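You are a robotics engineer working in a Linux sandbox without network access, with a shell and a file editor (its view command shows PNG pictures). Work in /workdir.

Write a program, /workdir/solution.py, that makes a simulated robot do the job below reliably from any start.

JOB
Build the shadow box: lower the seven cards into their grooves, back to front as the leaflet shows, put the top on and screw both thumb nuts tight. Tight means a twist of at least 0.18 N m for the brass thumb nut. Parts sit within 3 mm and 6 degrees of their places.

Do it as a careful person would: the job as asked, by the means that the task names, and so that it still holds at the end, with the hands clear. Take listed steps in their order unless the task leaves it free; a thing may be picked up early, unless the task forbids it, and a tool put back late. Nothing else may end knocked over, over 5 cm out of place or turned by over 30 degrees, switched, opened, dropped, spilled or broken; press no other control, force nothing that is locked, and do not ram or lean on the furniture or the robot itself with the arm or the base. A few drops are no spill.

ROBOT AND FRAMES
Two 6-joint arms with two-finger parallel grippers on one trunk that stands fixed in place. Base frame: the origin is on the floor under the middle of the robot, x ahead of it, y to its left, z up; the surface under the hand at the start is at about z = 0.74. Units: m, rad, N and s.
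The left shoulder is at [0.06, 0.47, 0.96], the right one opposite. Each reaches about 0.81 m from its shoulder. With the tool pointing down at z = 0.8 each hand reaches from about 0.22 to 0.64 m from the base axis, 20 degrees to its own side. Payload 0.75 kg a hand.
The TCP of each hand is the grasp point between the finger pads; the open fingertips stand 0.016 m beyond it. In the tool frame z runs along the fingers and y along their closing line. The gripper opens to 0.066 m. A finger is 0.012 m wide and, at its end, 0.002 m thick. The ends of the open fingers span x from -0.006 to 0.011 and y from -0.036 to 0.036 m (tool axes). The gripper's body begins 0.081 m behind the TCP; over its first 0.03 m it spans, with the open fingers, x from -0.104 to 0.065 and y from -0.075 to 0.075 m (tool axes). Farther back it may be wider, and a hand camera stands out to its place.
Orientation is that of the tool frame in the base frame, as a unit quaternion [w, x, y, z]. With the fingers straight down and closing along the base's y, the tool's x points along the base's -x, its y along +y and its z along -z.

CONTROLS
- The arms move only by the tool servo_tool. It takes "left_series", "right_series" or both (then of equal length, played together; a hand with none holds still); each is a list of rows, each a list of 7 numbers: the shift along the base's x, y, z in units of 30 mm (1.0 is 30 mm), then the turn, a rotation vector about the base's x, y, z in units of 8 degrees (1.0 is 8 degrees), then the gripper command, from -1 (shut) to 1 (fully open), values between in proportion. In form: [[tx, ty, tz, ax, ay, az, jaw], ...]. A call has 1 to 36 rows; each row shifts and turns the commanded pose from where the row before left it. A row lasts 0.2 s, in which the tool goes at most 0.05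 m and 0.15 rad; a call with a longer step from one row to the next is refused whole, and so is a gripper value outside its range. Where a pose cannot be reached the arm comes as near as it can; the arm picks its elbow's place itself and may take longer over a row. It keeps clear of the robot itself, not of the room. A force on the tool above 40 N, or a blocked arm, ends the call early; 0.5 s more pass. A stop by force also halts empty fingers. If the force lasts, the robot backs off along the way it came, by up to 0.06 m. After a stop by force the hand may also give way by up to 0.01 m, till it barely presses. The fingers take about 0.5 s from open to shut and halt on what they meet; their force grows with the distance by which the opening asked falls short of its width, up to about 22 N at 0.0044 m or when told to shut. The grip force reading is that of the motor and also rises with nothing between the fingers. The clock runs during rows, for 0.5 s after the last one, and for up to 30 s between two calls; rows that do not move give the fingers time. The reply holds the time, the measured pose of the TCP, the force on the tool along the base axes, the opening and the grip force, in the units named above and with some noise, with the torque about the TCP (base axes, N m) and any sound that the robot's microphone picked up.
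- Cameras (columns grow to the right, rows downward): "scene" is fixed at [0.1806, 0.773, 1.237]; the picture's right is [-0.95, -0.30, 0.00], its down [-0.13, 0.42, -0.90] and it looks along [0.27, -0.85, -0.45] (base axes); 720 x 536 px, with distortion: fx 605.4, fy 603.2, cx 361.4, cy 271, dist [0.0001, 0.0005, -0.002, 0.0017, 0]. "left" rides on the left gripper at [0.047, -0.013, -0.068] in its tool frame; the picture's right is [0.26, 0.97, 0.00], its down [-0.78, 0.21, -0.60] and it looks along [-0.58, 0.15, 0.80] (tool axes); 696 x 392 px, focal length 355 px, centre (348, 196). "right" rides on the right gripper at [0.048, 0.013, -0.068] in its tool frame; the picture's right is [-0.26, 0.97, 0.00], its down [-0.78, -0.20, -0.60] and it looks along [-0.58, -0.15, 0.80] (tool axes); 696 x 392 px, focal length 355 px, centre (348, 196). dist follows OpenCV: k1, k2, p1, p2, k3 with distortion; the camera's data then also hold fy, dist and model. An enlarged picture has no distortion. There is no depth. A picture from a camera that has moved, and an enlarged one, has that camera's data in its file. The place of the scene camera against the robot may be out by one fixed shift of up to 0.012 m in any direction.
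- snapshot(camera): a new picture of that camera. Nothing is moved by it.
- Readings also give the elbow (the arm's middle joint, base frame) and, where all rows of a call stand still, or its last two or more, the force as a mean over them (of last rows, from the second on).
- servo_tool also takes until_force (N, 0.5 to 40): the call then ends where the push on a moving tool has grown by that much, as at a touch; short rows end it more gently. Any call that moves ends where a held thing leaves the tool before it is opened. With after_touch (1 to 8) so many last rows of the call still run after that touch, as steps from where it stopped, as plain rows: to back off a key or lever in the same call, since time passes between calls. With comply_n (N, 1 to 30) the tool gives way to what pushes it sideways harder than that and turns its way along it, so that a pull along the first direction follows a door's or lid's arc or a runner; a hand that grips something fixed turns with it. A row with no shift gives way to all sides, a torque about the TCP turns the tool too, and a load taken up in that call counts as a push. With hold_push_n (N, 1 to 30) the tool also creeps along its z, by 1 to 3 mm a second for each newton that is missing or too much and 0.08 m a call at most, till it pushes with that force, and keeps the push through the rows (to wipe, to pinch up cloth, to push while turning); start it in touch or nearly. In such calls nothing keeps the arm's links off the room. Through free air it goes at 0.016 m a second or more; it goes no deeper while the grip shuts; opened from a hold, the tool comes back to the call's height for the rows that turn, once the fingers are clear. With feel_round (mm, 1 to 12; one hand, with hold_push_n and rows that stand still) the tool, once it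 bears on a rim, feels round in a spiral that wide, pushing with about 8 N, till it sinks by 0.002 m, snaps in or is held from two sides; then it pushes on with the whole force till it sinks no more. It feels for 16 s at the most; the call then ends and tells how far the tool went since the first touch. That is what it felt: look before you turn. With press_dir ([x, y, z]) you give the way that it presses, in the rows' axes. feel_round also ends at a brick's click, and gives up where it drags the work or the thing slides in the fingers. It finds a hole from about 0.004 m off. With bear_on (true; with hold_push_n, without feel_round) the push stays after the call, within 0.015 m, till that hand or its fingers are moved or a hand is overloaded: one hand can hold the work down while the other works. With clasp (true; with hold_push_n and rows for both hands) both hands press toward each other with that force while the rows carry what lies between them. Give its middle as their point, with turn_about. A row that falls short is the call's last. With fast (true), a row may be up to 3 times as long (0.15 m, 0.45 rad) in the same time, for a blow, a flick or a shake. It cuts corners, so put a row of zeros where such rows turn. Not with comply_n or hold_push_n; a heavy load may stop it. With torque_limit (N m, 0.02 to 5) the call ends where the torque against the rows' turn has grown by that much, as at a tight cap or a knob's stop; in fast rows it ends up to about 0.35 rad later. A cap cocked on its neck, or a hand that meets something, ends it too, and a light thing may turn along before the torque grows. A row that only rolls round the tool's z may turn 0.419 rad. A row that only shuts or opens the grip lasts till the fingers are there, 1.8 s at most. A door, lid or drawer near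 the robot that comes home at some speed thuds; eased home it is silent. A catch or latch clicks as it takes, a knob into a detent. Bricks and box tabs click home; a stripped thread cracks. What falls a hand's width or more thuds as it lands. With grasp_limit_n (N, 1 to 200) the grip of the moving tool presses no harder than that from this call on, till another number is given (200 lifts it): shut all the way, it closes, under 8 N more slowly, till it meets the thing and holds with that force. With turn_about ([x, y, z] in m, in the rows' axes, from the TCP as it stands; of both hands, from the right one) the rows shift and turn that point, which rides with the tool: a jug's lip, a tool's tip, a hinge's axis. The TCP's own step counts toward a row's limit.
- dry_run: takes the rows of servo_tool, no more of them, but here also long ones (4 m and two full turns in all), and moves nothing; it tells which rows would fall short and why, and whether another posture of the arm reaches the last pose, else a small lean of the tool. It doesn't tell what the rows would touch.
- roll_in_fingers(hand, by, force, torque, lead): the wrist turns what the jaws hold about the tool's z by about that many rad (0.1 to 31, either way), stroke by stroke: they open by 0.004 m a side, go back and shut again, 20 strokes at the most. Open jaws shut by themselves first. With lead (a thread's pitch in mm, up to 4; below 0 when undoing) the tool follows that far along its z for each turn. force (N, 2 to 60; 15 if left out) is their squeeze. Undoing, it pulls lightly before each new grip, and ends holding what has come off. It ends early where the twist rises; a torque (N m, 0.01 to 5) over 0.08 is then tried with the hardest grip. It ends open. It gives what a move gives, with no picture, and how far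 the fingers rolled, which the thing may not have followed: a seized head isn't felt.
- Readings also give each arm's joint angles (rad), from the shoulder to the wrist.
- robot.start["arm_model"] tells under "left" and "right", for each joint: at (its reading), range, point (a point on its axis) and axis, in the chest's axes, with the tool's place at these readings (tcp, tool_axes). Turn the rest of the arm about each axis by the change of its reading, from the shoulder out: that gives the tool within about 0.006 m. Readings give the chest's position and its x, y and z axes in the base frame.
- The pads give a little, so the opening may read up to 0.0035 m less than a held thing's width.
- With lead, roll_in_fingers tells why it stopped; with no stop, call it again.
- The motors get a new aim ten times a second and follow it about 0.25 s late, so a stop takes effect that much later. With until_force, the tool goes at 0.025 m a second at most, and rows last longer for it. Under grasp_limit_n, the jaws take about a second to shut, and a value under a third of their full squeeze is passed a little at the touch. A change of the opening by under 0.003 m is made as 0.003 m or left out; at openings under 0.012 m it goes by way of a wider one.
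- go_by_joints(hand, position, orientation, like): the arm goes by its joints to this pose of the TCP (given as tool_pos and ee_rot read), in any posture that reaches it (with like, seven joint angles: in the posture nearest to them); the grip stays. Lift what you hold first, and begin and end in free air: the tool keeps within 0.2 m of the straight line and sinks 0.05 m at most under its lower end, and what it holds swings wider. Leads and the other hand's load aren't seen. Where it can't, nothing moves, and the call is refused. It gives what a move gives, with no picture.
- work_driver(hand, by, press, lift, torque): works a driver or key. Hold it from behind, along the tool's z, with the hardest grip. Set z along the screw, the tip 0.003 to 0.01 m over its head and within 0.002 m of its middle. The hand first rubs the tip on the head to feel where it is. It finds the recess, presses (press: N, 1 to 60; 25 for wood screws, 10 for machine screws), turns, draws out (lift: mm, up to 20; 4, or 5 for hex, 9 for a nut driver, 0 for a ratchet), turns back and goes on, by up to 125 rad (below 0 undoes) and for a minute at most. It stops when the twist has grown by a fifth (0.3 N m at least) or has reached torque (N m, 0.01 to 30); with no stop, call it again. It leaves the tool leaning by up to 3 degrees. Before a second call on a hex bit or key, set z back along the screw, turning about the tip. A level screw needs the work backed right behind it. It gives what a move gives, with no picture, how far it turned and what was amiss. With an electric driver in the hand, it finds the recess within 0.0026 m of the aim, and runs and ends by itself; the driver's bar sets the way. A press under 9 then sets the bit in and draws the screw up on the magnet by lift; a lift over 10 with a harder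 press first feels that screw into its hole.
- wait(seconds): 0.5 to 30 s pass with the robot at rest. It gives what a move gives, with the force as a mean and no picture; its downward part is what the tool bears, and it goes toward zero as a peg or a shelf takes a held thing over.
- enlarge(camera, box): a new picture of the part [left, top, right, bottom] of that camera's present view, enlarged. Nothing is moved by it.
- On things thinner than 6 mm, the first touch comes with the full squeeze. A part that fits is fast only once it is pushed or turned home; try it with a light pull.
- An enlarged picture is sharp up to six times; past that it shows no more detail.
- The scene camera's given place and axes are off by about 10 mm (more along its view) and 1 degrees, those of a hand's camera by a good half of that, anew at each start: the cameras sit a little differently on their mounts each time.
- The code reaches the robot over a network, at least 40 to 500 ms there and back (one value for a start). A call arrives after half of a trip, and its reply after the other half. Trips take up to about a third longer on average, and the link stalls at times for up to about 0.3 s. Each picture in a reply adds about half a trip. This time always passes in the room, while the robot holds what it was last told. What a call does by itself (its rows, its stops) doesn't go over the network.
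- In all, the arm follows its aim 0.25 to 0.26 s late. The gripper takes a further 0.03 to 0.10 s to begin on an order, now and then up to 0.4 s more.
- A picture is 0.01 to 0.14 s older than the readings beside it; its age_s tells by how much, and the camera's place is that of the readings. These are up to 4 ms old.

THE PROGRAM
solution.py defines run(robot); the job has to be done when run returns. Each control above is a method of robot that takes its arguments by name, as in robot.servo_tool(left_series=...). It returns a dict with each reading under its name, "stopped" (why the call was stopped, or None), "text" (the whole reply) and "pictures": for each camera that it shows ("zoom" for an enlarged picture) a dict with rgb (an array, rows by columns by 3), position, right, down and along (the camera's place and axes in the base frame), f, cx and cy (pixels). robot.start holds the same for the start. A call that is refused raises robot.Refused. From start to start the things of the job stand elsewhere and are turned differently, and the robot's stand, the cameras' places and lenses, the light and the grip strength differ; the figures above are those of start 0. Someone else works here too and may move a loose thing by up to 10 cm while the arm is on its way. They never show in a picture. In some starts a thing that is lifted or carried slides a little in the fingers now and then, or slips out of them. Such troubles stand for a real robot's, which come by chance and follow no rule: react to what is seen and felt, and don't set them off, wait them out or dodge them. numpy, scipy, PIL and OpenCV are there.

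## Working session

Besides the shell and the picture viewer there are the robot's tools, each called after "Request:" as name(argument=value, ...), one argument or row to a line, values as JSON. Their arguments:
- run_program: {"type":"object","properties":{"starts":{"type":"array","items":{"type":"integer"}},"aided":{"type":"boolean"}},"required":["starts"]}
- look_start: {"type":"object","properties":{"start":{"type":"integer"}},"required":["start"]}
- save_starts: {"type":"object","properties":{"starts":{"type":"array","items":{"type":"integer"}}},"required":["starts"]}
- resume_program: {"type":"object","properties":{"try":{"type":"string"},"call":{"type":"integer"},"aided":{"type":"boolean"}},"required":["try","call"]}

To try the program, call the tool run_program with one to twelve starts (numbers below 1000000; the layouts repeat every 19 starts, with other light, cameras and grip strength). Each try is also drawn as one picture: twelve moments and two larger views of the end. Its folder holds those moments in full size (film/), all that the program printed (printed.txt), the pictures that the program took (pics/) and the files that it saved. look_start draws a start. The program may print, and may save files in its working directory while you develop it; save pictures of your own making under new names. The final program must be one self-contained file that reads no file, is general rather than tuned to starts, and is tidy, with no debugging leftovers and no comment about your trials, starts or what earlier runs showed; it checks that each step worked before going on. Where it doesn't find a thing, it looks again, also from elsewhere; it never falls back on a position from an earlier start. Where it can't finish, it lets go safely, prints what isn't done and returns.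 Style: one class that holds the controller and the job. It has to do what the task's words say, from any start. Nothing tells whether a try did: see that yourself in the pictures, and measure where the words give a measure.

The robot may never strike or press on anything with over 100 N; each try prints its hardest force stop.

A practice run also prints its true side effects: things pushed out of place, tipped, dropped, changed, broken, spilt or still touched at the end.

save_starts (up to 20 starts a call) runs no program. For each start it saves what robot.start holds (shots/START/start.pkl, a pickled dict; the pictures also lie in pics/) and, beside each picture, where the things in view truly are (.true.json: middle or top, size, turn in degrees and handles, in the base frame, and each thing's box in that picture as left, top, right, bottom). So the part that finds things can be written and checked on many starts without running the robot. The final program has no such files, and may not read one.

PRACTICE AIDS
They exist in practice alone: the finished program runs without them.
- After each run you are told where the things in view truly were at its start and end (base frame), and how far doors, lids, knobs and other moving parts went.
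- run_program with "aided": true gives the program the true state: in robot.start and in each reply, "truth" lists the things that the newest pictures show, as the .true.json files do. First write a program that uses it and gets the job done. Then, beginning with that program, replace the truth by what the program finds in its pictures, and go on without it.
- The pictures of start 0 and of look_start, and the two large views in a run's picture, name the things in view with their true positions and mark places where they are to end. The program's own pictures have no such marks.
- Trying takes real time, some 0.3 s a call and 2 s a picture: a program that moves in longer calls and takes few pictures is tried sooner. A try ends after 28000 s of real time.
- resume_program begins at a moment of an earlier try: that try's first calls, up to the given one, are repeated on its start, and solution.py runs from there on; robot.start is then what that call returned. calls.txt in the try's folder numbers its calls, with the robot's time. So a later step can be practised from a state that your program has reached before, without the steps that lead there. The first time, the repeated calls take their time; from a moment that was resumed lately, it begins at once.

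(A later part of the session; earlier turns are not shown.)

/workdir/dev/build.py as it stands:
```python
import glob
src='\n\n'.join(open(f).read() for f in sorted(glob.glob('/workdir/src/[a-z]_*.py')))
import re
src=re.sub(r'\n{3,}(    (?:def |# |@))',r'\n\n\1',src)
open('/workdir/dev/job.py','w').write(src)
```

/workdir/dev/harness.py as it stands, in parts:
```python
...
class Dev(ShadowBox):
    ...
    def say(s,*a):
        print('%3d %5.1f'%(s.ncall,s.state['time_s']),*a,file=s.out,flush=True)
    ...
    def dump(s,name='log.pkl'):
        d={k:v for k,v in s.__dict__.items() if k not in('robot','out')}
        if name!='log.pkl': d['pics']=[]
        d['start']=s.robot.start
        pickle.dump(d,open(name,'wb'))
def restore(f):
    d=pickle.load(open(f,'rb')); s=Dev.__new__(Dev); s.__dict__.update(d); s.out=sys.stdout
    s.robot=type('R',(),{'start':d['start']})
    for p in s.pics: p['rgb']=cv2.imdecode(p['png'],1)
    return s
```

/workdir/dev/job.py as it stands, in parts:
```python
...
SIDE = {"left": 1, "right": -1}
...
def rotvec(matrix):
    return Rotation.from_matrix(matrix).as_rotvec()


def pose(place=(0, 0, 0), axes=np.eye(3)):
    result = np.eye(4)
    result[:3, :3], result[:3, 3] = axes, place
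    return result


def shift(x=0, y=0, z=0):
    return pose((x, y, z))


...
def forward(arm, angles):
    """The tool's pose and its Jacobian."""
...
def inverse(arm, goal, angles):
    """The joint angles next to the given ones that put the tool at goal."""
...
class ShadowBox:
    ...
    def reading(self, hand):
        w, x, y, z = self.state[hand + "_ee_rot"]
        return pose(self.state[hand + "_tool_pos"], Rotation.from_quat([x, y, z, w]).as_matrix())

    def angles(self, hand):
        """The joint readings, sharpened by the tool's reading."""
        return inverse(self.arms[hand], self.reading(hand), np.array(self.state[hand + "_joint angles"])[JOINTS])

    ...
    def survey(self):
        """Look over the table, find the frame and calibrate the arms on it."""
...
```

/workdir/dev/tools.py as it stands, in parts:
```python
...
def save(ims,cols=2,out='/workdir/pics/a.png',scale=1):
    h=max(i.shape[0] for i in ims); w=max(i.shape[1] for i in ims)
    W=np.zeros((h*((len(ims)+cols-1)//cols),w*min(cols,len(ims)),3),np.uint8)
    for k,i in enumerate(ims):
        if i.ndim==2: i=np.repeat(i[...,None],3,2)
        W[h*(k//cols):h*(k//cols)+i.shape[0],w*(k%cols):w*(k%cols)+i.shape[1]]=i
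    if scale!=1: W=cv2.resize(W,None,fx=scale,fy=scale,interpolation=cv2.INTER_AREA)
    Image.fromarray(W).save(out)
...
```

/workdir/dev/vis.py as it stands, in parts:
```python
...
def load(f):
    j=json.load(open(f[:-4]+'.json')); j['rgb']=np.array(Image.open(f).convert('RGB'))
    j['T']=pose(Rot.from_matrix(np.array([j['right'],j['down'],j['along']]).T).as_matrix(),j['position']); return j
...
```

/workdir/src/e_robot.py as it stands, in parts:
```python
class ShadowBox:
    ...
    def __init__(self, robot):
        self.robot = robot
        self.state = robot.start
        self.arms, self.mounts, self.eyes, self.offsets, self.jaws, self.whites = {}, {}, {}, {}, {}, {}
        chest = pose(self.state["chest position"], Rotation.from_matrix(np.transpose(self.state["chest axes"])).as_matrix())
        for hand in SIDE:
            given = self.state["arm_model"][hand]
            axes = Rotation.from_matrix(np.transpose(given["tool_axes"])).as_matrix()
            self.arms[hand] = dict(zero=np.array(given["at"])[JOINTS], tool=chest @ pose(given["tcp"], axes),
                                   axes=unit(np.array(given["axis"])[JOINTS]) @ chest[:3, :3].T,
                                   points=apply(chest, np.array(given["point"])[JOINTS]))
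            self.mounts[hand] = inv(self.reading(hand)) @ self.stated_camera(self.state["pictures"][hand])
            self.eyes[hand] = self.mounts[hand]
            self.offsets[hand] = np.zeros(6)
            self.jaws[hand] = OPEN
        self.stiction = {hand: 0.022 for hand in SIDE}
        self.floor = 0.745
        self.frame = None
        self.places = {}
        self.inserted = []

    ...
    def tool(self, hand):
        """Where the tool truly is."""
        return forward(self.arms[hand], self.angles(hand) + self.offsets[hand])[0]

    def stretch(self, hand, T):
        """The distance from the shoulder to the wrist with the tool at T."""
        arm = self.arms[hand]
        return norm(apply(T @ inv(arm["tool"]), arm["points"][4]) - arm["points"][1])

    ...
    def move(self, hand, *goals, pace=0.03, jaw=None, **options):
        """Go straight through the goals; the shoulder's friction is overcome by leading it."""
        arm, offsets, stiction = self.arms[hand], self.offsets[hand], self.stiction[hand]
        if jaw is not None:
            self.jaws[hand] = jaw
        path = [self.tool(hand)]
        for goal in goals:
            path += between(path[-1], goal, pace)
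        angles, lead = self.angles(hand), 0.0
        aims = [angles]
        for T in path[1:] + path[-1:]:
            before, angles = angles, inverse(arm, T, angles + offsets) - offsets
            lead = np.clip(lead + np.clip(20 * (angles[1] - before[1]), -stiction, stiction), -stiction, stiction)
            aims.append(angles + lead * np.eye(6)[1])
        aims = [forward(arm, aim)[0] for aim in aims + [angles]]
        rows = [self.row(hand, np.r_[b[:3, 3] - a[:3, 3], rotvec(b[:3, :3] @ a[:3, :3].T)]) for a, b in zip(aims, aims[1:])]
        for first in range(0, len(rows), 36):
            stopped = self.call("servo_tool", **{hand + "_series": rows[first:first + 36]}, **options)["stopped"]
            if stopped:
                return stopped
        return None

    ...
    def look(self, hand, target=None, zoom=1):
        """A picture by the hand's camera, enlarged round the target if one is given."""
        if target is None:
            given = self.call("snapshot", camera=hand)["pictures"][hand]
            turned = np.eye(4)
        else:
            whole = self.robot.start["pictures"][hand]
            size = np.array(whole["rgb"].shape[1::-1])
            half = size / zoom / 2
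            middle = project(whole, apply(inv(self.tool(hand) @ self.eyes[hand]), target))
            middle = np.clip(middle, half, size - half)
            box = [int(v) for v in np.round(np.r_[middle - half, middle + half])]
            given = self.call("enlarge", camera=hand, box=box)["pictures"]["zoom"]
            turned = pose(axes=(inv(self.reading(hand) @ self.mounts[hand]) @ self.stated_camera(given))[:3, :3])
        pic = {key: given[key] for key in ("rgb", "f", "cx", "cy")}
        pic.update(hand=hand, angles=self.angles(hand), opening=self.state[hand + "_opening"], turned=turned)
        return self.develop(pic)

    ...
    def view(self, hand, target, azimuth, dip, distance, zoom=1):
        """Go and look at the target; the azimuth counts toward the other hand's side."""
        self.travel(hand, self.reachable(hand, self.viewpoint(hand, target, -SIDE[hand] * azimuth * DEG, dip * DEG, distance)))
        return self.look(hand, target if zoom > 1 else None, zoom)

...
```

Request:
run_program(
  starts=[25,6,18],
)

```text
start 25: the program ran to its end; ended at 143 s after 80 calls; force stops 0; side effects: none; picture: runs/017_start25/film.png
truly, at the start (base frame, m): black tree card middle [0.36, -0.18, 0.787], turned -90.0 degrees; green meadow card middle [0.355, 0.195, 0.787], turned -90.0 degrees; teal pine wood card middle [0.48, -0.18, 0.787], turned -90.0 degrees; blue hill card middle [0.415, 0.195, 0.787], turned -90.0 degrees; purple mountain card middle [0.42, -0.18, 0.787], turned -90.0 degrees; pink cloud card middle [0.295, 0.195, 0.787], turned -90.0 degrees; yellow sun card middle [0.475, 0.195, 0.787], turned -90.0 degrees; oak top with a knob middle [0.431, 0.401, 0.767], turned 107.0 degrees; brass thumb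 nut middle [0.455, -0.3, 0.751], turned 90.0 degrees; brass thumb nut middle [0.385, -0.3, 0.751], turned 90.0 degrees; grooved oak frame middle [0.399, 0.01, 0.802], turned -90.0 degrees; shadow box project tray middle [0.38, 0.01, 0.75], turned -90.0 degrees
truly, at the end (base frame, m): black tree card middle [0.36, -0.18, 0.787], turned -90.0 degrees; green meadow card middle [0.355, 0.195, 0.787], turned -90.0 degrees; teal pine wood card middle [0.48, -0.18, 0.787], turned -90.0 degrees; blue hill card middle [0.415, 0.195, 0.787], turned -90.0 degrees; purple mountain card middle [0.42, -0.18, 0.787], turned -90.0 degrees; pink cloud card middle [0.295, 0.195, 0.787], turned -90.0 degrees; yellow sun card middle [0.475, 0.195, 0.787], turned -90.0 degrees; oak top with a knob middle [0.431, 0.401, 0.767], turned 107.0 degrees; brass thumb nut middle [0.455, -0.3, 0.751], turned 90.0 degrees; brass thumb nut middle [0.385, -0.3, 0.751], turned 90.0 degrees; grooved oak frame middle [0.399, 0.01, 0.802], turned -90.0 degrees; shadow box project tray middle [0.38, 0.01, 0.75], turned -90.0 degrees

start 6: the program ran to its end; ended at 149 s after 80 calls; force stops 0; side effects: none; picture: runs/017_start6/film.png
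truly, at the start (base frame, m): black tree card middle [0.36, -0.18, 0.787], turned -90.0 degrees; green meadow card middle [0.355, 0.195, 0.787], turned -90.0 degrees; teal pine wood card middle [0.48, -0.18, 0.787], turned -90.0 degrees; blue hill card middle [0.415, 0.195, 0.787], turned -90.0 degrees; purple mountain card middle [0.42, -0.18, 0.787], turned -90.0 degrees; pink cloud card middle [0.295, 0.195, 0.787], turned -90.0 degrees; yellow sun card middle [0.475, 0.195, 0.787], turned -90.0 degrees; oak top with a knob middle [0.431, 0.401, 0.767], turned 107.0 degrees; brass thumb nut middle [0.455, -0.3, 0.751], turned 90.0 degrees; brass thumb nut middle [0.385, -0.3, 0.751], turned 90.0 degrees; grooved oak frame middle [0.399, 0.01, 0.802], turned -90.0 degrees; shadow box project tray middle [0.38, 0.01, 0.75], turned -90.0 degrees; shadow box leaflet middle [0.708, 0.051, 0.873], turned -95.0 degrees
truly, at the end (base frame, m): black tree card middle [0.36, -0.18, 0.787], turned -90.0 degrees; green meadow card middle [0.355, 0.195, 0.787], turned -90.0 degrees; teal pine wood card middle [0.48, -0.18, 0.787], turned -90.0 degrees; blue hill card middle [0.415, 0.195, 0.787], turned -90.0 degrees; purple mountain card middle [0.42, -0.18, 0.787], turned -90.0 degrees; pink cloud card middle [0.295, 0.195, 0.787], turned -90.0 degrees; yellow sun card middle [0.475, 0.195, 0.787], turned -90.0 degrees; oak top with a knob middle [0.431, 0.401, 0.767], turned 107.0 degrees; brass thumb nut middle [0.385, -0.3, 0.751], turned 90.0 degrees; grooved oak frame middle [0.399, 0.01, 0.802], turned -90.0 degrees; shadow box project tray middle [0.38, 0.01, 0.75], turned -90.0 degrees

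start 18: the program ran to its end; ended at 143 s after 80 calls; force stops 0; side effects: none; picture: runs/017_start18/film.png
truly, at the start (base frame, m): black tree card middle [0.36, -0.18, 0.787], turned -90.0 degrees; green meadow card middle [0.355, 0.195, 0.787], turned -90.0 degrees; teal pine wood card middle [0.48, -0.18, 0.787], turned -90.0 degrees; blue hill card middle [0.415, 0.195, 0.787], turned -90.0 degrees; purple mountain card middle [0.42, -0.18, 0.787], turned -90.0 degrees; pink cloud card middle [0.295, 0.195, 0.787], turned -90.0 degrees; yellow sun card middle [0.475, 0.195, 0.787], turned -90.0 degrees; oak top with a knob middle [0.465, 0.379, 0.767], turned 130.0 degrees; brass thumb nut middle [0.455, -0.3, 0.751], turned 90.0 degrees; brass thumb nut middle [0.385, -0.3, 0.751], turned 90.0 degrees; grooved oak frame middle [0.399, 0.01, 0.802], turned -90.0 degrees; shadow box project tray middle [0.38, 0.01, 0.75], turned -90.0 degrees; shadow box leaflet middle [0.674, 0.031, 0.873], turned -92.0 degrees
truly, at the end (base frame, m): black tree card middle [0.36, -0.18, 0.787], turned -90.0 degrees; green meadow card middle [0.355, 0.195, 0.787], turned -90.0 degrees; teal pine wood card middle [0.48, -0.18, 0.787], turned -90.0 degrees; blue hill card middle [0.415, 0.195, 0.787], turned -90.0 degrees; purple mountain card middle [0.42, -0.18, 0.787], turned -90.0 degrees; pink cloud card middle [0.295, 0.195, 0.787], turned -90.0 degrees; yellow sun card middle [0.475, 0.195, 0.787], turned -90.0 degrees; oak top with a knob middle [0.465, 0.379, 0.767], turned 130.0 degrees; brass thumb nut middle [0.455, -0.3, 0.751], turned 90.0 degrees; brass thumb nut middle [0.385, -0.3, 0.751], turned 90.0 degrees; grooved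 oak frame middle [0.399, 0.01, 0.802], turned -90.0 degrees; shadow box project tray middle [0.38, 0.01, 0.75], turned -90.0 degrees; shadow box leaflet middle [0.674, 0.031, 0.873], turned -92.0 degrees
```

```bash
cd /workdir && cat > t.py <<'EOF'
import pickle,numpy as np
np.set_printoptions(precision=1,suppress=True,linewidth=220)
for st in (25,6,18):
    D=pickle.load(open(f'runs/017_start{st}/fr.pkl','rb'))
    for h in ('left','right'):
        print(st,h)
        for i in range(5):
            d={t[1:]:(q,c,W,J) for hh,t,q,c,W,J in D if hh==h and t[0]==i}
            e=lambda k:(d[k][1]-d[k][0])*1e3
            tau=lambda k:d[k][3].T@d[k][2]
            print(' ',i,'sag',(e((1,3))+e((-1,3)))/2,'d',(e((1,3))-e((-1,3)))/2,'d fast',(e((2,0))-e((-2,0)))/2,'after',(e((2,1))-e((-2,1)))/2,'tau',np.round((tau((1,3))-tau((-1,3)))/2,2).tolist())
D=pickle.load(open(f'runs/017_start25/fr.pkl','rb'))
for hh,t,q,c,W,J in D:
    if hh=='left' and t[0]==1: print(t,q*1e3,(c-q)*1e3,np.round(J.T@W,2).tolist())
EOF
python3 t.py
```

```text
25 left
  0 sag [-10.    8.3   7.8  34.3 -18.5 -38.8] d [ 4.4 17.3  8.7  1.4  2.6  2.3] d fast [ 0.1 17.4  4.4 -1.8  9.7  7.1] after [-2.5 17.3  2.5  0.7  7.   1.8] tau [-0.3, -1.75, -1.7, 0.06, -0.46, -0.05]
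  1 sag [ -7.9  -4.4  10.9  31.2 -13.5 -32.4] d [ 2.8 18.9  6.1  3.1  1.4  5.4] d fast [ 1.1 21.4  6.2  3.1  7.6  0.2] after [ 0.2 18.8  6.4  2.7  3.3 -0.3] tau [-0.23, -1.81, -1.22, 0.07, -0.24, -0.06]
  2 sag [ 1.4 -5.1 -8.3 -6.3  1.9 -0.3] d [ 0.8 24.6  4.5  1.9  3.4  3. ] d fast [ 3.5 28.4 -2.5  2.  12.8  5. ] after [ 3.  27.1 -4.1  0.7  9.2  3.4] tau [-0.39, -2.03, -1.32, -0.19, -0.19, -0.01]
  3 sag [ -4.1  -9.1   2.   23.4  -4.6 -22.2] d [ 2.6 20.5 14.9  3.8 -1.  -0.4] d fast [ 3.2 26.  -5.7 -1.   9.5  8.6] after [ 2.4 24.7 -4.9  0.9  6.5  5.2] tau [-0.6, -2.75, -1.9, 0.35, -0.53, -0.06]
  4 sag [ 13.6  -1.2   2.6 -25.1 -31.2  15.9] d [-0.2 17.5  5.1  4.   6.7 -2. ] d fast [-1.8 16.1  9.6  7.6  6.9 -6.2] after [-2.3 16.9  5.7  5.5  8.3 -8. ] tau [-0.33, -1.85, -1.47, 0.12, -0.33, -0.03]
25 right
  0 sag [-13.1  -4.6  14.6  38.2 -24.7 -43.3] d [ 3.8 17.   5.1 -1.2  6.3  4.1] d fast [ 3.7 18.1  7.3  0.9  2.   5.4] after [ 2.3 16.6  7.1  1.4  0.1  3. ] tau [-0.11, -1.69, -1.36, 0.09, -0.29, -0.05]
  1 sag [ -7.3 -12.   12.9  29.1 -22.4 -27.5] d [ 3.2 18.2  7.6  1.4  3.1  1. ] d fast [ 3.2 20.3  9.1  3.8  1.8  4.4] after [ 3.1 19.8  7.3  2.3  1.5  4.4] tau [0.08, -1.91, -1.51, 0.26, -0.4, -0.03]
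  2 sag [ -0.8  -3.7 -21.9   3.4  10.7  -2.6] d [ 1.5 22.7  0.   2.2  7.   6.3] d fast [ 1.4 20.  11.6  4.5  2.6  5. ] after [ 1.1 20.7  7.2  4.1  4.1  4.7] tau [-0.14, -2.55, -1.81, -0.08, -0.25, -0.02]
  3 sag [ -5.8 -22.6  20.8  29.1 -18.5 -33.4] d [ 1.4 23.9  1.2 -2.   6.6  6.1] d fast [ 3.  30.6 -6.2  0.3 11.3  4.4] after [ 1.8 28.4 -4.8  0.3  8.5  4.9] tau [0.11, -2.0, -0.66, 0.17, 0.24, -0.03]
  4 sag [ 15.7  -4.4   6.8 -17.6 -21.   12.8] d [ 2.5 14.1  9.3  3.1  2.5  2.6] d fast [-0.8 19.1  0.5  5.1  9.6 -0.1] after [-1.1 16.9  0.1  2.3  5.1 -0.5] tau [-0.23, -1.93, -1.57, 0.13, -0.32, -0.04]
6 left
  0 sag [-10.6   7.7  12.7  38.2 -21.8 -39.5] d [ 2.9 15.9  6.9 -0.8  1.5  1.9] d fast [-0.6 16.8  8.   3.3  6.3  1.5] after [-1.8 15.4  7.   3.3  6.  -0.9] tau [-0.18, -1.64, -1.8, 0.21, -0.41, -0.02]
  1 sag [-10.6  -8.4  13.8  33.9 -20.6 -36.1] d [ 2.  19.   7.4  1.7  3.1  5.4] d fast [ 2.9 21.1  5.6  1.5  4.3  2.1] after [ 2.4 21.4  3.3  0.8  4.9  2.3] tau [-0.22, -1.79, -1.06, 0.02, -0.16, -0.05]
  2 sag [  2.8 -12.4   4.7  -4.8  -3.5  -1.5] d [ 2.1 25.   4.2  3.   4.9  2.3] d fast [ 2.8 25.6  0.3  3.6  9.   1.2] after [ 2.1 24.6 -2.7  2.7  8.6 -0.5] tau [-0.26, -2.24, -1.25, -0.12, -0.05, 0.01]
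  3 sag [ -6.7 -10.3   8.1  28.8  -3.8 -27.4] d [ 3.1 22.9  3.7  0.2  3.   6.6] d fast [ 1.1 24.5  4.1  2.9  7.9  2. ] after [ 0.5 24.   2.   1.7  8.2  1.1] tau [0.14, -1.43, -0.21, 0.1, 0.45, -0.04]
  4 sag [ 10.4  -9.7  19.9 -16.  -35.3   7.4] d [ 1.9 17.3  8.2  2.3  3.7  2. ] d fast [ 2.8 17.5  8.   2.1  4.6  1.8] after [ 2.5 17.4  5.2  0.7  5.4  2.7] tau [-0.06, -1.92, -1.86, 0.23, -0.46, -0.07]
6 right
  0 sag [-12.9  -0.7   4.1  32.1 -14.1 -38.5] d [ 5.2 16.   7.9 -1.1  3.4  8.5] d fast [ 3.6 17.7  7.3  2.5  3.3  0.8] after [ 2.3 17.4  5.1  2.1  4.  -0.6] tau [-0.46, -1.67, -1.42, -0.07, -0.36, -0.06]
  1 sag [ -6.7  -6.5  -2.1  22.4  -4.8 -17.4] d [ 2.  19.1  5.4  1.2  2.8  2.4] d fast [ 1.8 19.6  9.4  6.3  3.4  1.9] after [ 1.3 19.3  7.3  5.9  3.8  1.4] tau [-0.06, -1.82, -1.06, 0.12, -0.17, -0.03]
  2 sag [  0.9  -8.7 -16.8   0.1   8.4   0.1] d [ 0.9 22.5  2.2  4.   1.  -0. ] d fast [ 2.  24.2  5.   5.7  6.6  2.1] after [ 2.1 23.4  0.8  3.4  7.   3. ] tau [-0.24, -1.45, -0.35, -0.07, 0.44, -0.02]
  3 sag [ -4.  -16.8   2.6  24.1  -2.3 -15.7] d [ 1.4 21.8  7.4  3.   6.8 -1.3] d fast [ 2.8 27.5 -2.6  2.5  9.6  3.9] after [ 2.5 26.3 -3.4  0.8  8.2  4. ] tau [0.55, -2.15, -0.91, 0.47, 0.15, -0.02]
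  4 sag [ 10.1 -11.8   6.6 -12.9 -21.6  11. ] d [ 1.9 18.8  4.4  2.9  5.2  1.7] d fast [ 1.6 15.6  6.8  4.2  4.3 -0.4] after [ 0.9 14.8  5.7  4.7  3.7 -3.1] tau [0.02, -1.65, -1.52, 0.19, -0.44, -0.05]
18 left
  0 sag [-17.1   2.6  19.   42.3 -21.6 -52.9] d [ 3.7 16.7  5.2 -1.5  4.6  3. ] d fast [ 3.  17.5  7.1  3.4  2.9  3. ] after [ 2.2 16.   5.6  1.   1.3  3.4] tau [-0.23, -1.72, -1.64, 0.07, -0.45, -0.06]
  1 sag [-12.6  -6.5  17.3  33.3 -13.6 -34.7] d [ 2.7 17.8  9.6  2.8  1.9  0.9] d fast [ 4.2 19.4  5.8  0.6  3.5  5.2] after [ 4.  18.4  5.5 -0.6  2.3  5.3] tau [-0.23, -1.91, -1.39, 0.06, -0.34, -0.07]
  2 sag [  3.9 -17.2  21.   -6.4  -8.9  -0.7] d [ 1.7 26.5 -4.6  4.2 10.3 -0.6] d fast [ 2.7 27.9 -4.   2.3 10.9 -1.7] after [ 2.  27.2 -4.3  3.3 10.  -2.3] tau [-0.17, -1.74, -0.42, -0.11, 0.51, -0.02]
  3 sag [-10.  -14.4  15.4  26.5  -3.5 -34.7] d [ 2.7 23.4  0.2  3.5  5.4  4.1] d fast [ 3.2 24.2  3.9  5.8  5.1  0.6] after [ 2.9 21.8  4.4  2.7  1.8  0.2] tau [-0.14, -1.73, -0.52, 0.07, 0.26, -0.04]
  4 sag [ 11.4 -19.1  28.6 -21.  -39.2   7.8] d [ 2.8 16.5  4.3  3.2  4.2  1.2] d fast [ 4.6 18.9  4.3  4.1  7.3  2.9] after [ 2.8 16.   4.3  5.7  5.  -0.8] tau [-0.09, -1.55, -1.02, 0.05, -0.15, -0.06]
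18 right
  0 sag [-13.2  -8.2  21.1  31.3 -28.2 -36.8] d [-0.3 15.1  6.1 -1.3  1.8  0.1] d fast [ 3.4 18.1  3.4  1.7  5.4  3.8] after [ 3.7 16.6  2.8 -0.2  2.8  3.3] tau [0.09, -1.17, -0.49, 0.21, 0.07, 0.04]
  1 sag [ -8.8 -18.6  21.2  31.6 -28.3 -33.2] d [-0.1 19.1  2.7  2.4  5.  -0.1] d fast [ 3.9 17.3  8.3 -1.6  7.   6.3] after [ 3.3 16.   8.2 -1.9  3.1  3.8] tau [-0.22, -1.93, -1.11, 0.07, -0.01, -0.04]
  2 sag [ -2.9  -8.2 -13.1   9.8   7.4  -2.5] d [ 3.  24.4  3.1  1.3  4.2  0.7] d fast [ 3.8 20.9  7.5  2.5  4.9  4.7] after [ 2.7 18.7  4.   2.   3.3  3.6] tau [-0.07, -2.33, -1.51, -0.05, -0.23, -0.02]
  3 sag [ -4.3 -26.9  23.3  28.9 -27.9 -28.6] d [ 1.8 24.  -2.7  0.2  6.6  5.3] d fast [ 3.  21.7  7.8  2.   1.7  2.7] after [ 2.9 22.3  4.1  0.3  3.2  2.1] tau [-0.48, -2.08, -1.16, 0.19, 0.02, -0.03]
  4 sag [ 5.3 -1.8 -4.1 -9.3 -2.7  4.8] d [ 0.5 16.9  5.9  1.9  5.2 -0. ] d fast [ 1.1 17.7  7.9  6.9  3.5 -1.8] after [ 1.2 17.1  6.2  1.2  2.9 -1.1] tau [-0.4, -1.93, -1.62, 0.12, -0.28, -0.03]
(1, -1, 0) [ 483.2  196.4 1597.1  425.7 1203.  1940.3] [ -9.5  -3.1   7.5  27.5 -17.2 -33.3] [0.17, 0.99, 1.63, -0.17, 0.87, 0.05]
(1, -1, 1) [ 478.8  195.5 1593.9  412.3 1185.5 1928.5] [-11.2 -17.2   0.7  25.9 -14.7 -36.5] [0.04, 2.14, 2.09, -0.27, 0.71, 0.08]
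(1, -1, 2) [ 472.3  186.6 1582.4  394.9 1172.5 1914.1] [-10.6 -23.2   2.2  28.3 -16.7 -37.1] [0.11, 2.63, 2.02, -0.27, 0.46, 0.05]
(1, -1, 3) [ 466.3  171.7 1569.8  380.1 1155.8 1899.8] [-10.7 -23.3   4.8  28.1 -14.9 -37.8] [0.43, 2.17, 0.78, 0.09, -0.16, 0.05]
(1, 1, 0) [ 465.2  171.2 1571.6  394.9 1162.4 1899.7] [ -3.6  -7.9  13.   28.3  -6.6 -22.7] [-0.63, -0.59, -2.27, 0.08, -1.59, -0.05]
(1, 1, 1) [ 470.1  172.6 1572.4  405.5 1188.  1915. ] [ -2.5   5.8  22.2  32.7 -17.2 -23. ] [-0.17, -1.35, -1.7, 0.13, -0.79, -0.08]
(1, 1, 2) [ 479.   175.1 1595.5  423.4 1187.9 1933.8] [ -5.4  18.3   9.1  29.8  -2.1 -26.8] [-0.67, -1.47, -1.77, 0.02, -0.75, -0.02]
(1, 1, 3) [ 484.7  193.8 1597.6  433.9 1212.9 1949.1] [ -5.1  14.6  17.   34.3 -12.  -27.1] [-0.04, -1.45, -1.66, 0.24, -0.64, -0.08]
(1, -2, 0) [ 463.7  171.8 1577.1  384.7 1160.4 1889.6] [ -8.1 -23.5  -2.6  23.5 -19.5 -27.6] [0.06, 2.49, 2.3, -0.34, 0.74, 0.03]
(1, -2, 1) [ 462.3  168.9 1576.8  383.6 1156.5 1889.8] [ -6.7 -20.6  -2.3  24.7 -15.6 -27.8] [-0.12, 2.21, 1.02, -0.21, -0.06, 0.01]
(1, 2, 0) [ 485.5  189.  1604.8  438.5 1205.3 1949.3] [ -5.9  19.4   9.8  29.7  -4.4 -27.3] [-0.02, -1.61, -1.42, 0.24, -0.46, -0.04]
(1, 2, 1) [ 485.9  191.3 1604.   438.1 1209.8 1950.5] [ -6.3  17.1  10.6  30.1  -9.  -28.5] [-0.65, -1.0, -0.83, -0.1, -0.36, -0.04]
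```

```bash
cd /workdir && cat > t.py <<'EOF'
import sys; sys.path.insert(0,'dev')
from tools import *
np.set_printoptions(precision=1,suppress=True,linewidth=220)
s=restore('runs/016_start25/log.pkl'); s.state=s.start
D=pickle.load(open(f'runs/017_start25/fr.pkl','rb'))
for h in SIDE:
    arm=s.arms[h]; R0=s.reading(h); print(h,s.offsets[h]*1e3)
    DD=[x for x in D if x[0]==h]
    def cs(off,d0=np.zeros(6)):
        T0=forward(arm,s.angles(h)+off+d0)[0]; out={}
        for hh,t,q,c,W,J in DD:
            A=forward(arm,c)[0]; A2=pose(T0[:3,3]+A[:3,3]-R0[:3,3],A[:3,:3]@R0[:3,:3].T@T0[:3,:3])
            out[t]=inverse(arm,A2,q+off)-off-q
        return out
    for name,off in (('0',np.zeros(6)),('cal',s.offsets[h])):
        e=cs(off)
        for i in range(5):
            print(name,i,'sag',(e[i,1,3]+e[i,-1,3])*500,'d',(e[i,1,3]-e[i,-1,3])*500)
EOF
python3 t.py
```

```text
left [ 13.3   7.9 -12.2 -49.8  27.5 -48.2]
0 0 sag [-10.    8.3   7.8  34.3 -18.5 -38.8] d [ 4.4 17.3  8.7  1.4  2.6  2.3]
0 1 sag [ -7.9  -4.4  10.9  31.2 -13.5 -32.4] d [ 2.8 18.9  6.1  3.1  1.4  5.4]
0 2 sag [ 1.4 -5.1 -8.3 -6.3  1.9 -0.3] d [ 0.8 24.6  4.5  1.9  3.4  3. ]
0 3 sag [ -4.1  -9.1   2.   23.4  -4.6 -22.2] d [ 2.6 20.5 14.9  3.8 -1.  -0.4]
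0 4 sag [ 13.6  -1.2   2.6 -25.1 -31.2  15.9] d [-0.2 17.5  5.1  4.   6.7 -2. ]
cal 0 sag [-38.7  28.6 -19.1  71.5  22.8 -46.9] d [ 3.5 18.  10.1  2.5  1.5  0. ]
cal 1 sag [-28.8  19.1 -31.   61.1  34.6 -27.5] d [ 2.2 19.2  7.5  4.7  0.5  3.7]
cal 2 sag [  0.6 -17.2   9.6 -11.  -25.8   2.2] d [ 0.6 25.9  1.4  2.7  6.5  1.1]
cal 3 sag [-21.4  30.3 -81.   46.2  58.5   3.6] d [ 2.2 20.  17.3  6.  -2.5 -1.7]
cal 4 sag [  -0.4  -44.1   58.    12.1 -119.    14.6] d [ 0.7 16.9  3.3  1.6  9.   0.1]
right [ 17.7  -0.7  -4.3 -30.    0.3 -53.4]
0 0 sag [-13.1  -4.6  14.6  38.2 -24.7 -43.3] d [ 3.8 17.   5.1 -1.2  6.3  4.1]
0 1 sag [ -7.3 -12.   12.9  29.1 -22.4 -27.5] d [ 3.2 18.2  7.6  1.4  3.1  1. ]
0 2 sag [ -0.8  -3.7 -21.9   3.4  10.7  -2.6] d [ 1.5 22.7  0.   2.2  7.   6.3]
0 3 sag [ -5.8 -22.6  20.8  29.1 -18.5 -33.4] d [ 1.4 23.9  1.2 -2.   6.6  6.1]
0 4 sag [ 15.7  -4.4   6.8 -17.6 -21.   12.8] d [ 2.5 14.1  9.3  3.1  2.5  2.6]
cal 0 sag [-27.1  15.2 -11.8  58.1  14.5 -49. ] d [ 3.  17.2  5.9  0.7  5.6  2.2]
cal 1 sag [-19.9   8.4 -21.3  45.6  21.7 -28.8] d [ 2.7 18.3  8.5  3.2  2.4 -0.3]
cal 2 sag [ -4.2   4.7 -37.    2.9  22.8  -9.7] d [ 1.2 23.1 -1.3  3.4  8.4  5.6]
cal 3 sag [-18.    4.1 -32.4  41.2  30.6 -24.7] d [ 1.1 23.6  2.7 -0.   5.6  5.1]
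cal 4 sag [  9.1 -18.2  24.1   0.4 -53.5  10.7] d [ 2.7 13.7  8.3  2.9  3.8  3.3]
```

```bash
cd /workdir && cat > t.py <<'EOF'
import sys; sys.path.insert(0,'dev')
from tools import *
np.set_printoptions(precision=1,suppress=True,linewidth=220)
s=restore('runs/016_start25/log.pkl'); s.state=s.start
for st in (25,6,18):
  D=pickle.load(open(f'runs/017_start{st}/fr.pkl','rb'))
  for h in SIDE:
    arm=s.arms[h]; print(st,h)
    for i in range(5):
        E=[]
        for hh,t,q,c,W,J in D:
            if hh==h and t[0]==i and t[1:] in((1,2),(1,3),(-1,2),(-1,3)):
                A=forward(arm,c)[0]; T=forward(arm,q)[0]
                r=rotvec(A[:3,:3]@T[:3,:3].T)
                E.append(np.r_[A[:3,3]-T[:3,3],r,T[:3,:3].T@r]*1e3)
        print(i,np.mean(E,0),'q',q)
EOF
python3 t.py; python3 - <<'EOF'
import pickle
d=pickle.load(open('/workdir/shots/25/start.pkl','rb'))
print(d['arm_model']['left']); print(d['text'][:3000])
EOF
```

```text
25 left
0 [  1.6  -2.2  -2.4 -26.6   0.9  -8.5  -3.9  26.2   6.9] q [ 0.7 -0.1  1.9  0.4  1.1 -0.7]
1 [  0.3  -1.4   1.6 -27.1  -6.  -10.5   1.5  27.2  11.2] q [ 0.7 -0.1  1.9  0.4  1.1 -0.7]
2 [  0.6  -0.2   5.2  -1.9 -13.6  -3.7   1.3 -13.7   3.4] q [ 0.7 -0.1  1.9  0.4  1.1 -0.7]
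3 [  0.2  -1.1   7.5 -25.8 -16.5 -10.5   6.9  25.9  17.6] q [ 0.7 -0.1  1.9  0.4  1.1 -0.7]
4 [  2.3  -2.5  -0.9   3.  -30.5   4.6 -29.8  -5.    7.9] q [ 0.7 -0.1  1.9  0.4  1.1 -0.7]
25 right
0 [ 0.9  1.4 -0.2 32.7 -8.6  4.7 -6.4 32.2 -7.2] q [ 0.7 -0.1  1.9  0.4  1.1 -0.7]
1 [  0.8   1.5   4.4  33.5 -17.7   3.5 -15.   33.3  -9.6] q [ 0.7 -0.1  1.9  0.4  1.1 -0.7]
2 [  0.5   1.2   9.2  11.   -9.4   2.2 -10.6  -9.6  -2.4] q [ 0.7 -0.1  1.9  0.4  1.1 -0.7]
3 [ -0.2   1.2   9.6  32.5 -28.8   6.7 -18.7  32.9 -22.2] q [ 0.7 -0.1  1.9  0.4  1.1 -0.7]
4 [ -1.    2.1  -0.7  -2.4 -18.5  -0.4  17.5  -2.3  -6.8] q [ 0.7 -0.1  1.9  0.4  1.1 -0.7]
6 left
0 [  1.   -1.9  -3.2 -28.    1.4  -6.5  -3.4  27.6   4.8] q [ 0.7 -0.1  1.9  0.4  1.1 -0.7]
1 [  1.   -0.8   2.3 -32.2 -10.9  -6.9   7.5  32.2   9.9] q [ 0.7 -0.1  1.9  0.4  1.1 -0.7]
2 [ -0.8   0.2   4.7  -2.8 -12.4  -1.8   2.2 -12.6   1.5] q [ 0.7 -0.1  1.9  0.4  1.1 -0.7]
3 [ -0.2  -0.1   6.9 -28.3 -15.1 -11.8   4.8  28.6  17.7] q [ 0.7 -0.1  1.9  0.4  1.1 -0.7]
4 [ -0.    0.1  -2.8   1.8 -26.1   4.7 -25.7  -5.3   6. ] q [ 0.7 -0.1  1.9  0.4  1.1 -0.7]
6 right
0 [ 2.3  1.8  1.6 26.5 -5.3  3.6 -3.8 26.3 -4.9] q [ 0.7 -0.1  1.9  0.4  1.1 -0.7]
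1 [  1.    1.4   5.7  24.3 -11.8   4.1  -9.4  24.   -7.9] q [ 0.7 -0.1  1.9  0.4  1.1 -0.7]
2 [  0.4   1.   10.   10.6 -15.8   1.1 -10.  -16.1  -1.4] q [ 0.7 -0.1  1.9  0.4  1.1 -0.7]
3 [ -0.5   1.2  11.9  26.7 -21.3   4.8 -14.   26.7 -16.1] q [ 0.7 -0.1  1.9  0.4  1.1 -0.7]
4 [  0.2   1.    2.3   5.3 -22.5  -6.1  21.  -11.4  -3.6] q [ 0.7 -0.1  1.9  0.4  1.1 -0.7]
18 left
0 [  0.6  -0.4  -3.7 -30.1   1.5  -9.   -4.6  29.8   7.1] q [ 0.7 -0.1  1.9  0.4  1.1 -0.7]
1 [ -0.3   0.5   0.5 -29.   -1.9  -7.   -0.7  28.7   6.4] q [ 0.7 -0.1  1.9  0.4  1.1 -0.7]
2 [ -2.3   1.    3.3   2.1 -11.4  -0.8  -2.7 -11.6   0.5] q [ 0.7 -0.1  1.9  0.4  1.1 -0.7]
3 [ -1.1   2.    6.3 -26.4 -14.8 -13.8   3.3  26.5  19.4] q [ 0.7 -0.1  1.9  0.4  1.1 -0.7]
4 [ -1.2   1.8  -2.1   2.2 -32.7   3.8 -31.2  -6.3   9.7] q [ 0.7 -0.1  1.9  0.4  1.1 -0.7]
18 right
0 [  1.    0.4  -0.8  32.3 -12.1   1.8 -10.7  32.   -6.1] q [ 0.7 -0.1  1.9  0.4  1.1 -0.7]
1 [ -0.2   0.7   3.9  35.  -21.1   3.2 -18.2  34.9 -10.8] q [ 0.7 -0.1  1.9  0.4  1.1 -0.7]
2 [ -0.1   0.9   8.4  16.6  -6.1   0.7 -16.1  -6.6  -1. ] q [ 0.7 -0.1  1.9  0.4  1.1 -0.7]
3 [  0.2   1.1  10.6  32.6 -33.   -0.2 -26.1  33.  -19.6] q [ 0.7 -0.1  1.9  0.4  1.1 -0.7]
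4 [  0.3   0.6   1.9  -2.2 -12.4   1.8  11.3  -0.5  -6.1] q [ 0.7 -0.1  1.9  0.4  1.1 -0.7]
{'at': [1.0664, 0.37647, 0.0, 1.03742, 0.00052, 1.74131, 1.06448], 'range': [[-3.05433, 3.05433], [-1.81514, 1.22173], [0.0, 0.0], [0.03491, 3.10669], [-3.05433, 3.05433], [-1.8326, 2.19911], [-3.05433, 3.05433]], 'point': [[0.06, 0.47, -0.048], [0.06, 0.47, 0.0], [0.06, 0.47, 0.0], [0.1401, 0.325, 0.2571], [0.2355, 0.152, 0.2884], [0.2833, 0.0656, 0.304], [0.2825, 0.0668, 0.1993]], 'axis': [[0.0, 0.0, -1.0], [0.8754, 0.4833, 0.0], [0.0, 0.0, 0.0], [0.8754, 0.4833, 0.0], [-0.4774, 0.8647, -0.1563], [0.8755, 0.4832, -0.0005], [0.0069, -0.0116, 0.9999]], 'slides': [False, False, False, False, False, False, False], 'tcp': [0.282, 0.0679, 0.1043], 'tool_axes': [[-1.0, 0.0012, 0.0062], [0.0012, 0.9999, 0.0116], [-0.0061, 0.0116, -0.9999]]}
time_s: 0.0
left_tool_pos: [0.2821, 0.0679, 1.0643]
left_ee_rot: [-0.004, 0.001, 1.0, 0.006]
left_contact_force: [0.3, -1.0, -0.5]
left_wrist_torque: [0.0, 0.0, 0.01]
left_opening: 0.066
left_finger_force: 0.0
left_joint angles: [1.066, 0.377, 0.0, 1.037, 0.0, 1.742, 1.065]
left_elbow: [0.1399, 0.3249, 1.2169]
right_tool_pos: [0.4369, -0.288, 1.0305]
right_ee_rot: [-0.005, -0.001, 1.0, -0.003]
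right_contact_force: [-0.4, 0.8, -0.3]
right_wrist_torque: [0.01, -0.05, -0.02]
right_opening: 0.066
right_finger_force: 0.0
right_joint angles: [0.45, 0.211, 0.0, 1.395, 0.0, 1.548, 0.449]
right_elbow: [0.169, -0.4168, 1.2411]
chest position: [-0.0, -0.0, 0.9601]
chest axes: [[1.0, 0.0, 0.0], [0.0, 1.0, 0.0], [0.0, 0.0, 1.0]]
```

```bash
cd /workdir && python3 - <<'EOF'
import re
p='src/e_robot.py'; t=open(p).read()
t=t.replace('''        self.stiction = {hand: 0.022 for hand in SIDE}
''','''        self.lenses = self.state["pictures"]
''')
t=t.replace('''            whole = self.robot.start["pictures"][hand]
''','''            whole = self.lenses[hand]
''')
t=t.replace('''        """Go straight through the goals; the shoulder's friction is overcome by leading it."""
        arm, offsets, stiction = self.arms[hand], self.offsets[hand], self.stiction[hand]
''','''        """Go straight through the goals; each joint's friction is overcome by leading it."""
        arm, offsets = self.arms[hand], self.offsets[hand]
''')
t=t.replace('''            lead = np.clip(lead + np.clip(20 * (angles[1] - before[1]), -stiction, stiction), -stiction, stiction)
            aims.append(angles + lead * np.eye(6)[1])
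''','''            stiction = np.array([2.5, 7 + 31 * self.stretch(hand, T), 6, 2, 4, 2.5]) / 1000
            lead = np.clip(lead + np.clip(20 * (angles - before), -stiction, stiction), -stiction, stiction)
            aims.append(angles + lead)
''')
open(p,'w').write(t)
p='dev/harness.py'; t=open(p).read()
t+='''
def resume(robot,f):
    s=restore(f); s.robot=robot; s.state=robot.start; s.out=open('log.txt','w'); s.pics=[]
    return s
'''
t=t.replace("d['start']=s.robot.start","d['start']=s.__dict__.get('start') or s.robot.start")
t=t.replace("        pickle.dump(d,open(name,'wb'))","        pickle.dump(d,open(name,'wb')); s.say('DUMP',name)")
open(p,'w').write(t)
EOF
python3 dev/build.py; cat > solution.py <<'EOF'
import sys; sys.path.insert(0,'/workdir/dev')
from harness import *
def run(robot):
    s=Dev(robot)
    try:
        s.survey(); s.dump('s0.pkl')
        T=robot.start['truth']
        lid=[np.array(t['centre']) for t in T if 'top' in t['name']][0]
        nuts=[np.array(t['centre']) for t in T if 'nut' in t['name']]
        s.tag='lid'
        for az,dip,d in ((0,70,.24),(-50,45,.24),(20,40,.26),(-90,35,.24),(-20,25,.3)):
            s.move('left',shift(z=max(0,.95-s.tool('left')[2,3]))@s.tool('left'))
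            s.view('left',lid,az,dip,d,1.4)
        s.tag='nut'
        for az,dip,d in ((0,70,.22),(-50,45,.22),(-90,30,.22),(-10,22,.3)):
            s.move('right',shift(z=max(0,.95-s.tool('right')[2,3]))@s.tool('right'))
            s.view('right',nuts[0],az,dip,d,5)
    finally: s.dump()
EOF
```

```text
(no output)
```

Request:
run_program(
  starts=[25,22],
  aided=true,
)

```text
start 25: the program ran to its end; ended at 82 s after 47 calls; force stops 0; side effects: none; picture: runs/018_start25/film.png
truly, at the start (base frame, m): black tree card middle [0.36, -0.18, 0.787], turned -90.0 degrees; green meadow card middle [0.355, 0.195, 0.787], turned -90.0 degrees; teal pine wood card middle [0.48, -0.18, 0.787], turned -90.0 degrees; blue hill card middle [0.415, 0.195, 0.787], turned -90.0 degrees; purple mountain card middle [0.42, -0.18, 0.787], turned -90.0 degrees; pink cloud card middle [0.295, 0.195, 0.787], turned -90.0 degrees; yellow sun card middle [0.475, 0.195, 0.787], turned -90.0 degrees; oak top with a knob middle [0.431, 0.401, 0.767], turned 107.0 degrees; brass thumb nut middle [0.455, -0.3, 0.751], turned 90.0 degrees; brass thumb nut middle [0.385, -0.3, 0.751], turned 90.0 degrees; grooved oak frame middle [0.399, 0.01, 0.802], turned -90.0 degrees; shadow box project tray middle [0.38, 0.01, 0.75], turned -90.0 degrees
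truly, at the end (base frame, m): black tree card middle [0.371, -0.179, 0.787], turned -89.0 degrees; green meadow card middle [0.359, 0.196, 0.787], turned -89.0 degrees; teal pine wood card middle [0.491, -0.177, 0.787], turned -89.0 degrees; blue hill card middle [0.419, 0.197, 0.787], turned -89.0 degrees; purple mountain card middle [0.431, -0.178, 0.787], turned -89.0 degrees; pink cloud card middle [0.299, 0.195, 0.787], turned -89.0 degrees; yellow sun card middle [0.479, 0.197, 0.787], turned -89.0 degrees; oak top with a knob middle [0.432, 0.403, 0.767], turned 108.0 degrees; brass thumb nut middle [0.463, -0.298, 0.751], turned 90.0 degrees; brass thumb nut middle [0.393, -0.299, 0.751], turned 91.0 degrees; grooved oak frame middle [0.405, 0.012, 0.802], turned -90.0 degrees; shadow box project tray middle [0.387, 0.012, 0.75], turned -89.0 degrees

start 22: the program ran to its end; ended at 82 s after 47 calls; force stops 0; side effects: none; picture: runs/018_start22/film.png
truly, at the start (base frame, m): black tree card middle [0.46, -0.18, 0.787], turned -90.0 degrees; green meadow card middle [0.455, 0.195, 0.787], turned -90.0 degrees; teal pine wood card middle [0.58, -0.18, 0.787], turned -90.0 degrees; blue hill card middle [0.515, 0.195, 0.787], turned -90.0 degrees; purple mountain card middle [0.52, -0.18, 0.787], turned -90.0 degrees; pink cloud card middle [0.395, 0.195, 0.787], turned -90.0 degrees; yellow sun card middle [0.575, 0.195, 0.787], turned -90.0 degrees; oak top with a knob middle [0.559, 0.397, 0.767], turned -112.0 degrees; brass thumb nut middle [0.537, -0.308, 0.751], turned 68.0 degrees; brass thumb nut middle [0.485, -0.3, 0.751], turned 90.0 degrees; grooved oak frame middle [0.5, 0.01, 0.802], turned -90.0 degrees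; shadow box project tray middle [0.48, 0.01, 0.75], turned -90.0 degrees
truly, at the end (base frame, m): black tree card middle [0.46, -0.18, 0.787], turned -90.0 degrees; green meadow card middle [0.455, 0.195, 0.787], turned -90.0 degrees; teal pine wood card middle [0.58, -0.18, 0.787], turned -90.0 degrees; blue hill card middle [0.515, 0.195, 0.787], turned -90.0 degrees; purple mountain card middle [0.52, -0.18, 0.787], turned -90.0 degrees; pink cloud card middle [0.395, 0.195, 0.787], turned -90.0 degrees; yellow sun card middle [0.575, 0.195, 0.787], turned -90.0 degrees; oak top with a knob middle [0.559, 0.397, 0.767], turned -112.0 degrees; brass thumb nut middle [0.537, -0.308, 0.751], turned 68.0 degrees; brass thumb nut middle [0.485, -0.3, 0.751], turned 90.0 degrees; grooved oak frame middle [0.5, 0.01, 0.802], turned -90.0 degrees; shadow box project tray middle [0.48, 0.01, 0.75], turned -90.0 degrees
```

```bash
cd /workdir && tail -22 runs/018_start25/log.txt; cat > t.py <<'EOF'
import sys; sys.path.insert(0,'dev')
from tools import *
ims=[]
for r in ('018_start25','018_start22'):
    s=restore(f'runs/{r}/log.pkl')
    ims+=[p['rgb'] for p in s.pics if p['tag']=='lid']+[np.zeros((10,10,3),np.uint8)]
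print([i.shape for i in ims])
save(ims,3,scale=.8)
ims=[]
for r in ('018_start25','018_start22'):
    s=restore(f'runs/{r}/log.pkl')
    ims+=[p['rgb'] for p in s.pics if p['tag']=='nut']
save(ims,2,out='pics/b.png',scale=.8)
EOF
python3 t.py
```

```text
 20  33.5 teal 0.475 [ 474.47 -179.39  747.64] [ 0.01 -0.03 -0.34]
 20  33.5 black 0.632 [ 359.58 -179.35  744.86] [-0.08 -1.09 -0.61]
 20  33.5 DUMP s0.pkl
 21  35.2   mv left [231. 215. 992.] [-13.  -7.  -1.] err [-0.  -0.4  0.2] 0.2deg st 0.368 F [0.7, 0.7, -1.4] op 0.066
 22  38.0   mv left [376. 399. 915.] [-4. -7. 16.] err [-2.1 -0.5 -1.8] 0.8deg st 0.402 F [-4.3, -0.2, -1.6] op 0.066
 24  39.6   mv left [374. 398. 950.] [-4. -7. 17.] err [ 2.5 -0.4 -0.4] 0.3deg st 0.416 F [2.1, 0.3, -0.9] op 0.066
 25  43.0   mv left [361. 314. 878.] [ 44.   2. -11.] err [-3.1  1.4  2.1] 1.4deg st 0.329 F [3.6, -1.1, -1.0] op 0.066
 27  44.8   mv left [358. 315. 950.] [ 44.   3. -11.] err [-1.1  1.5 -1.7] 0.4deg st 0.359 F [-2.2, 0.5, -2.0] op 0.066
 28  48.5   mv left [302. 446. 880.] [-26. -11. -10.] err [ 3.1 -3.9  6.1] 1.6deg st 0.235 F [2.7, 0.3, 0.7] op 0.066
 30  50.4   mv left [305. 442. 950.] [-26. -13.  -9.] err [-0.9  0.2 -3. ] 0.6deg st 0.280 F [0.5, 1.4, -1.1] op 0.066
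 31  55.6   mv left [433. 272. 857.] [84. 19. -7.] err [-3.2  3.6 -5.1] 2.5deg st 0.444 F [-3.4, 3.1, -1.7] op 0.066
 33  57.6   mv left [430. 275. 950.] [83. 21. -6.] err [ 4.7 -1.1  0.2] 0.1deg st 0.473 F [-3.6, 3.4, -4.2] op 0.066
 34  61.6   mv left [246. 332. 858.] [ 13.   3. -29.] err [-0.4  1.1  8.3] 1.3deg st 0.186 F [-0.4, -1.6, -0.1] op 0.066
 36  63.0   mv right [ 265. -201.  994.] [13.  6. -1.] err [0. 0. 0.] 0.0deg st 0.394 F [0.8, -0.1, 0.1] op 0.066
 37  65.5   mv right [ 408. -300.  880.] [ 4.  7. 16.] err [-4.6  0.7 -3.2] 0.9deg st 0.442 F [-3.8, -0.4, -1.9] op 0.066
 39  67.3   mv right [ 403. -300.  950.] [ 4.  8. 17.] err [ 4.5  1.1 -0.8] 0.3deg st 0.462 F [-1.3, 0.0, -1.9] op 0.066
 40  70.7   mv right [ 392. -226.  848.] [-44.  -2. -11.] err [-1.9 -2.2  0.3] 1.6deg st 0.396 F [-0.4, 0.1, -1.5] op 0.066
 42  72.7   mv right [ 390. -228.  950.] [-44.  -4. -11.] err [ 0.1  0.1 -2. ] 0.2deg st 0.429 F [-1.3, -0.8, -1.9] op 0.066
 43  75.5   mv right [ 455. -181.  820.] [-83. -24.  -7.] err [-0.8  2.3 10.6] 1.3deg st 0.524 F [-8.4, -6.2, 8.5] op 0.0653
 45  77.8   mv right [ 454. -179.  950.] [-84. -25.  -8.] err [  3.3   2.  -11.9] 1.2deg st 0.550 F [-2.0, -2.6, -2.6] op 0.066
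 46  82.2   mv right [ 256. -265.  832.] [ -3.   2. -33.] err [-0.3 -4.4 10.4] 1.5deg st 0.221 F [2.6, 3.7, -0.3] op 0.066
 47  82.2 DUMP log.pkl
[(392, 696, 3), (392, 696, 3), (392, 696, 3), (392, 696, 3), (392, 696, 3), (10, 10, 3), (392, 696, 3), (392, 696, 3), (392, 696, 3), (392, 696, 3), (392, 696, 3), (10, 10, 3)]
```

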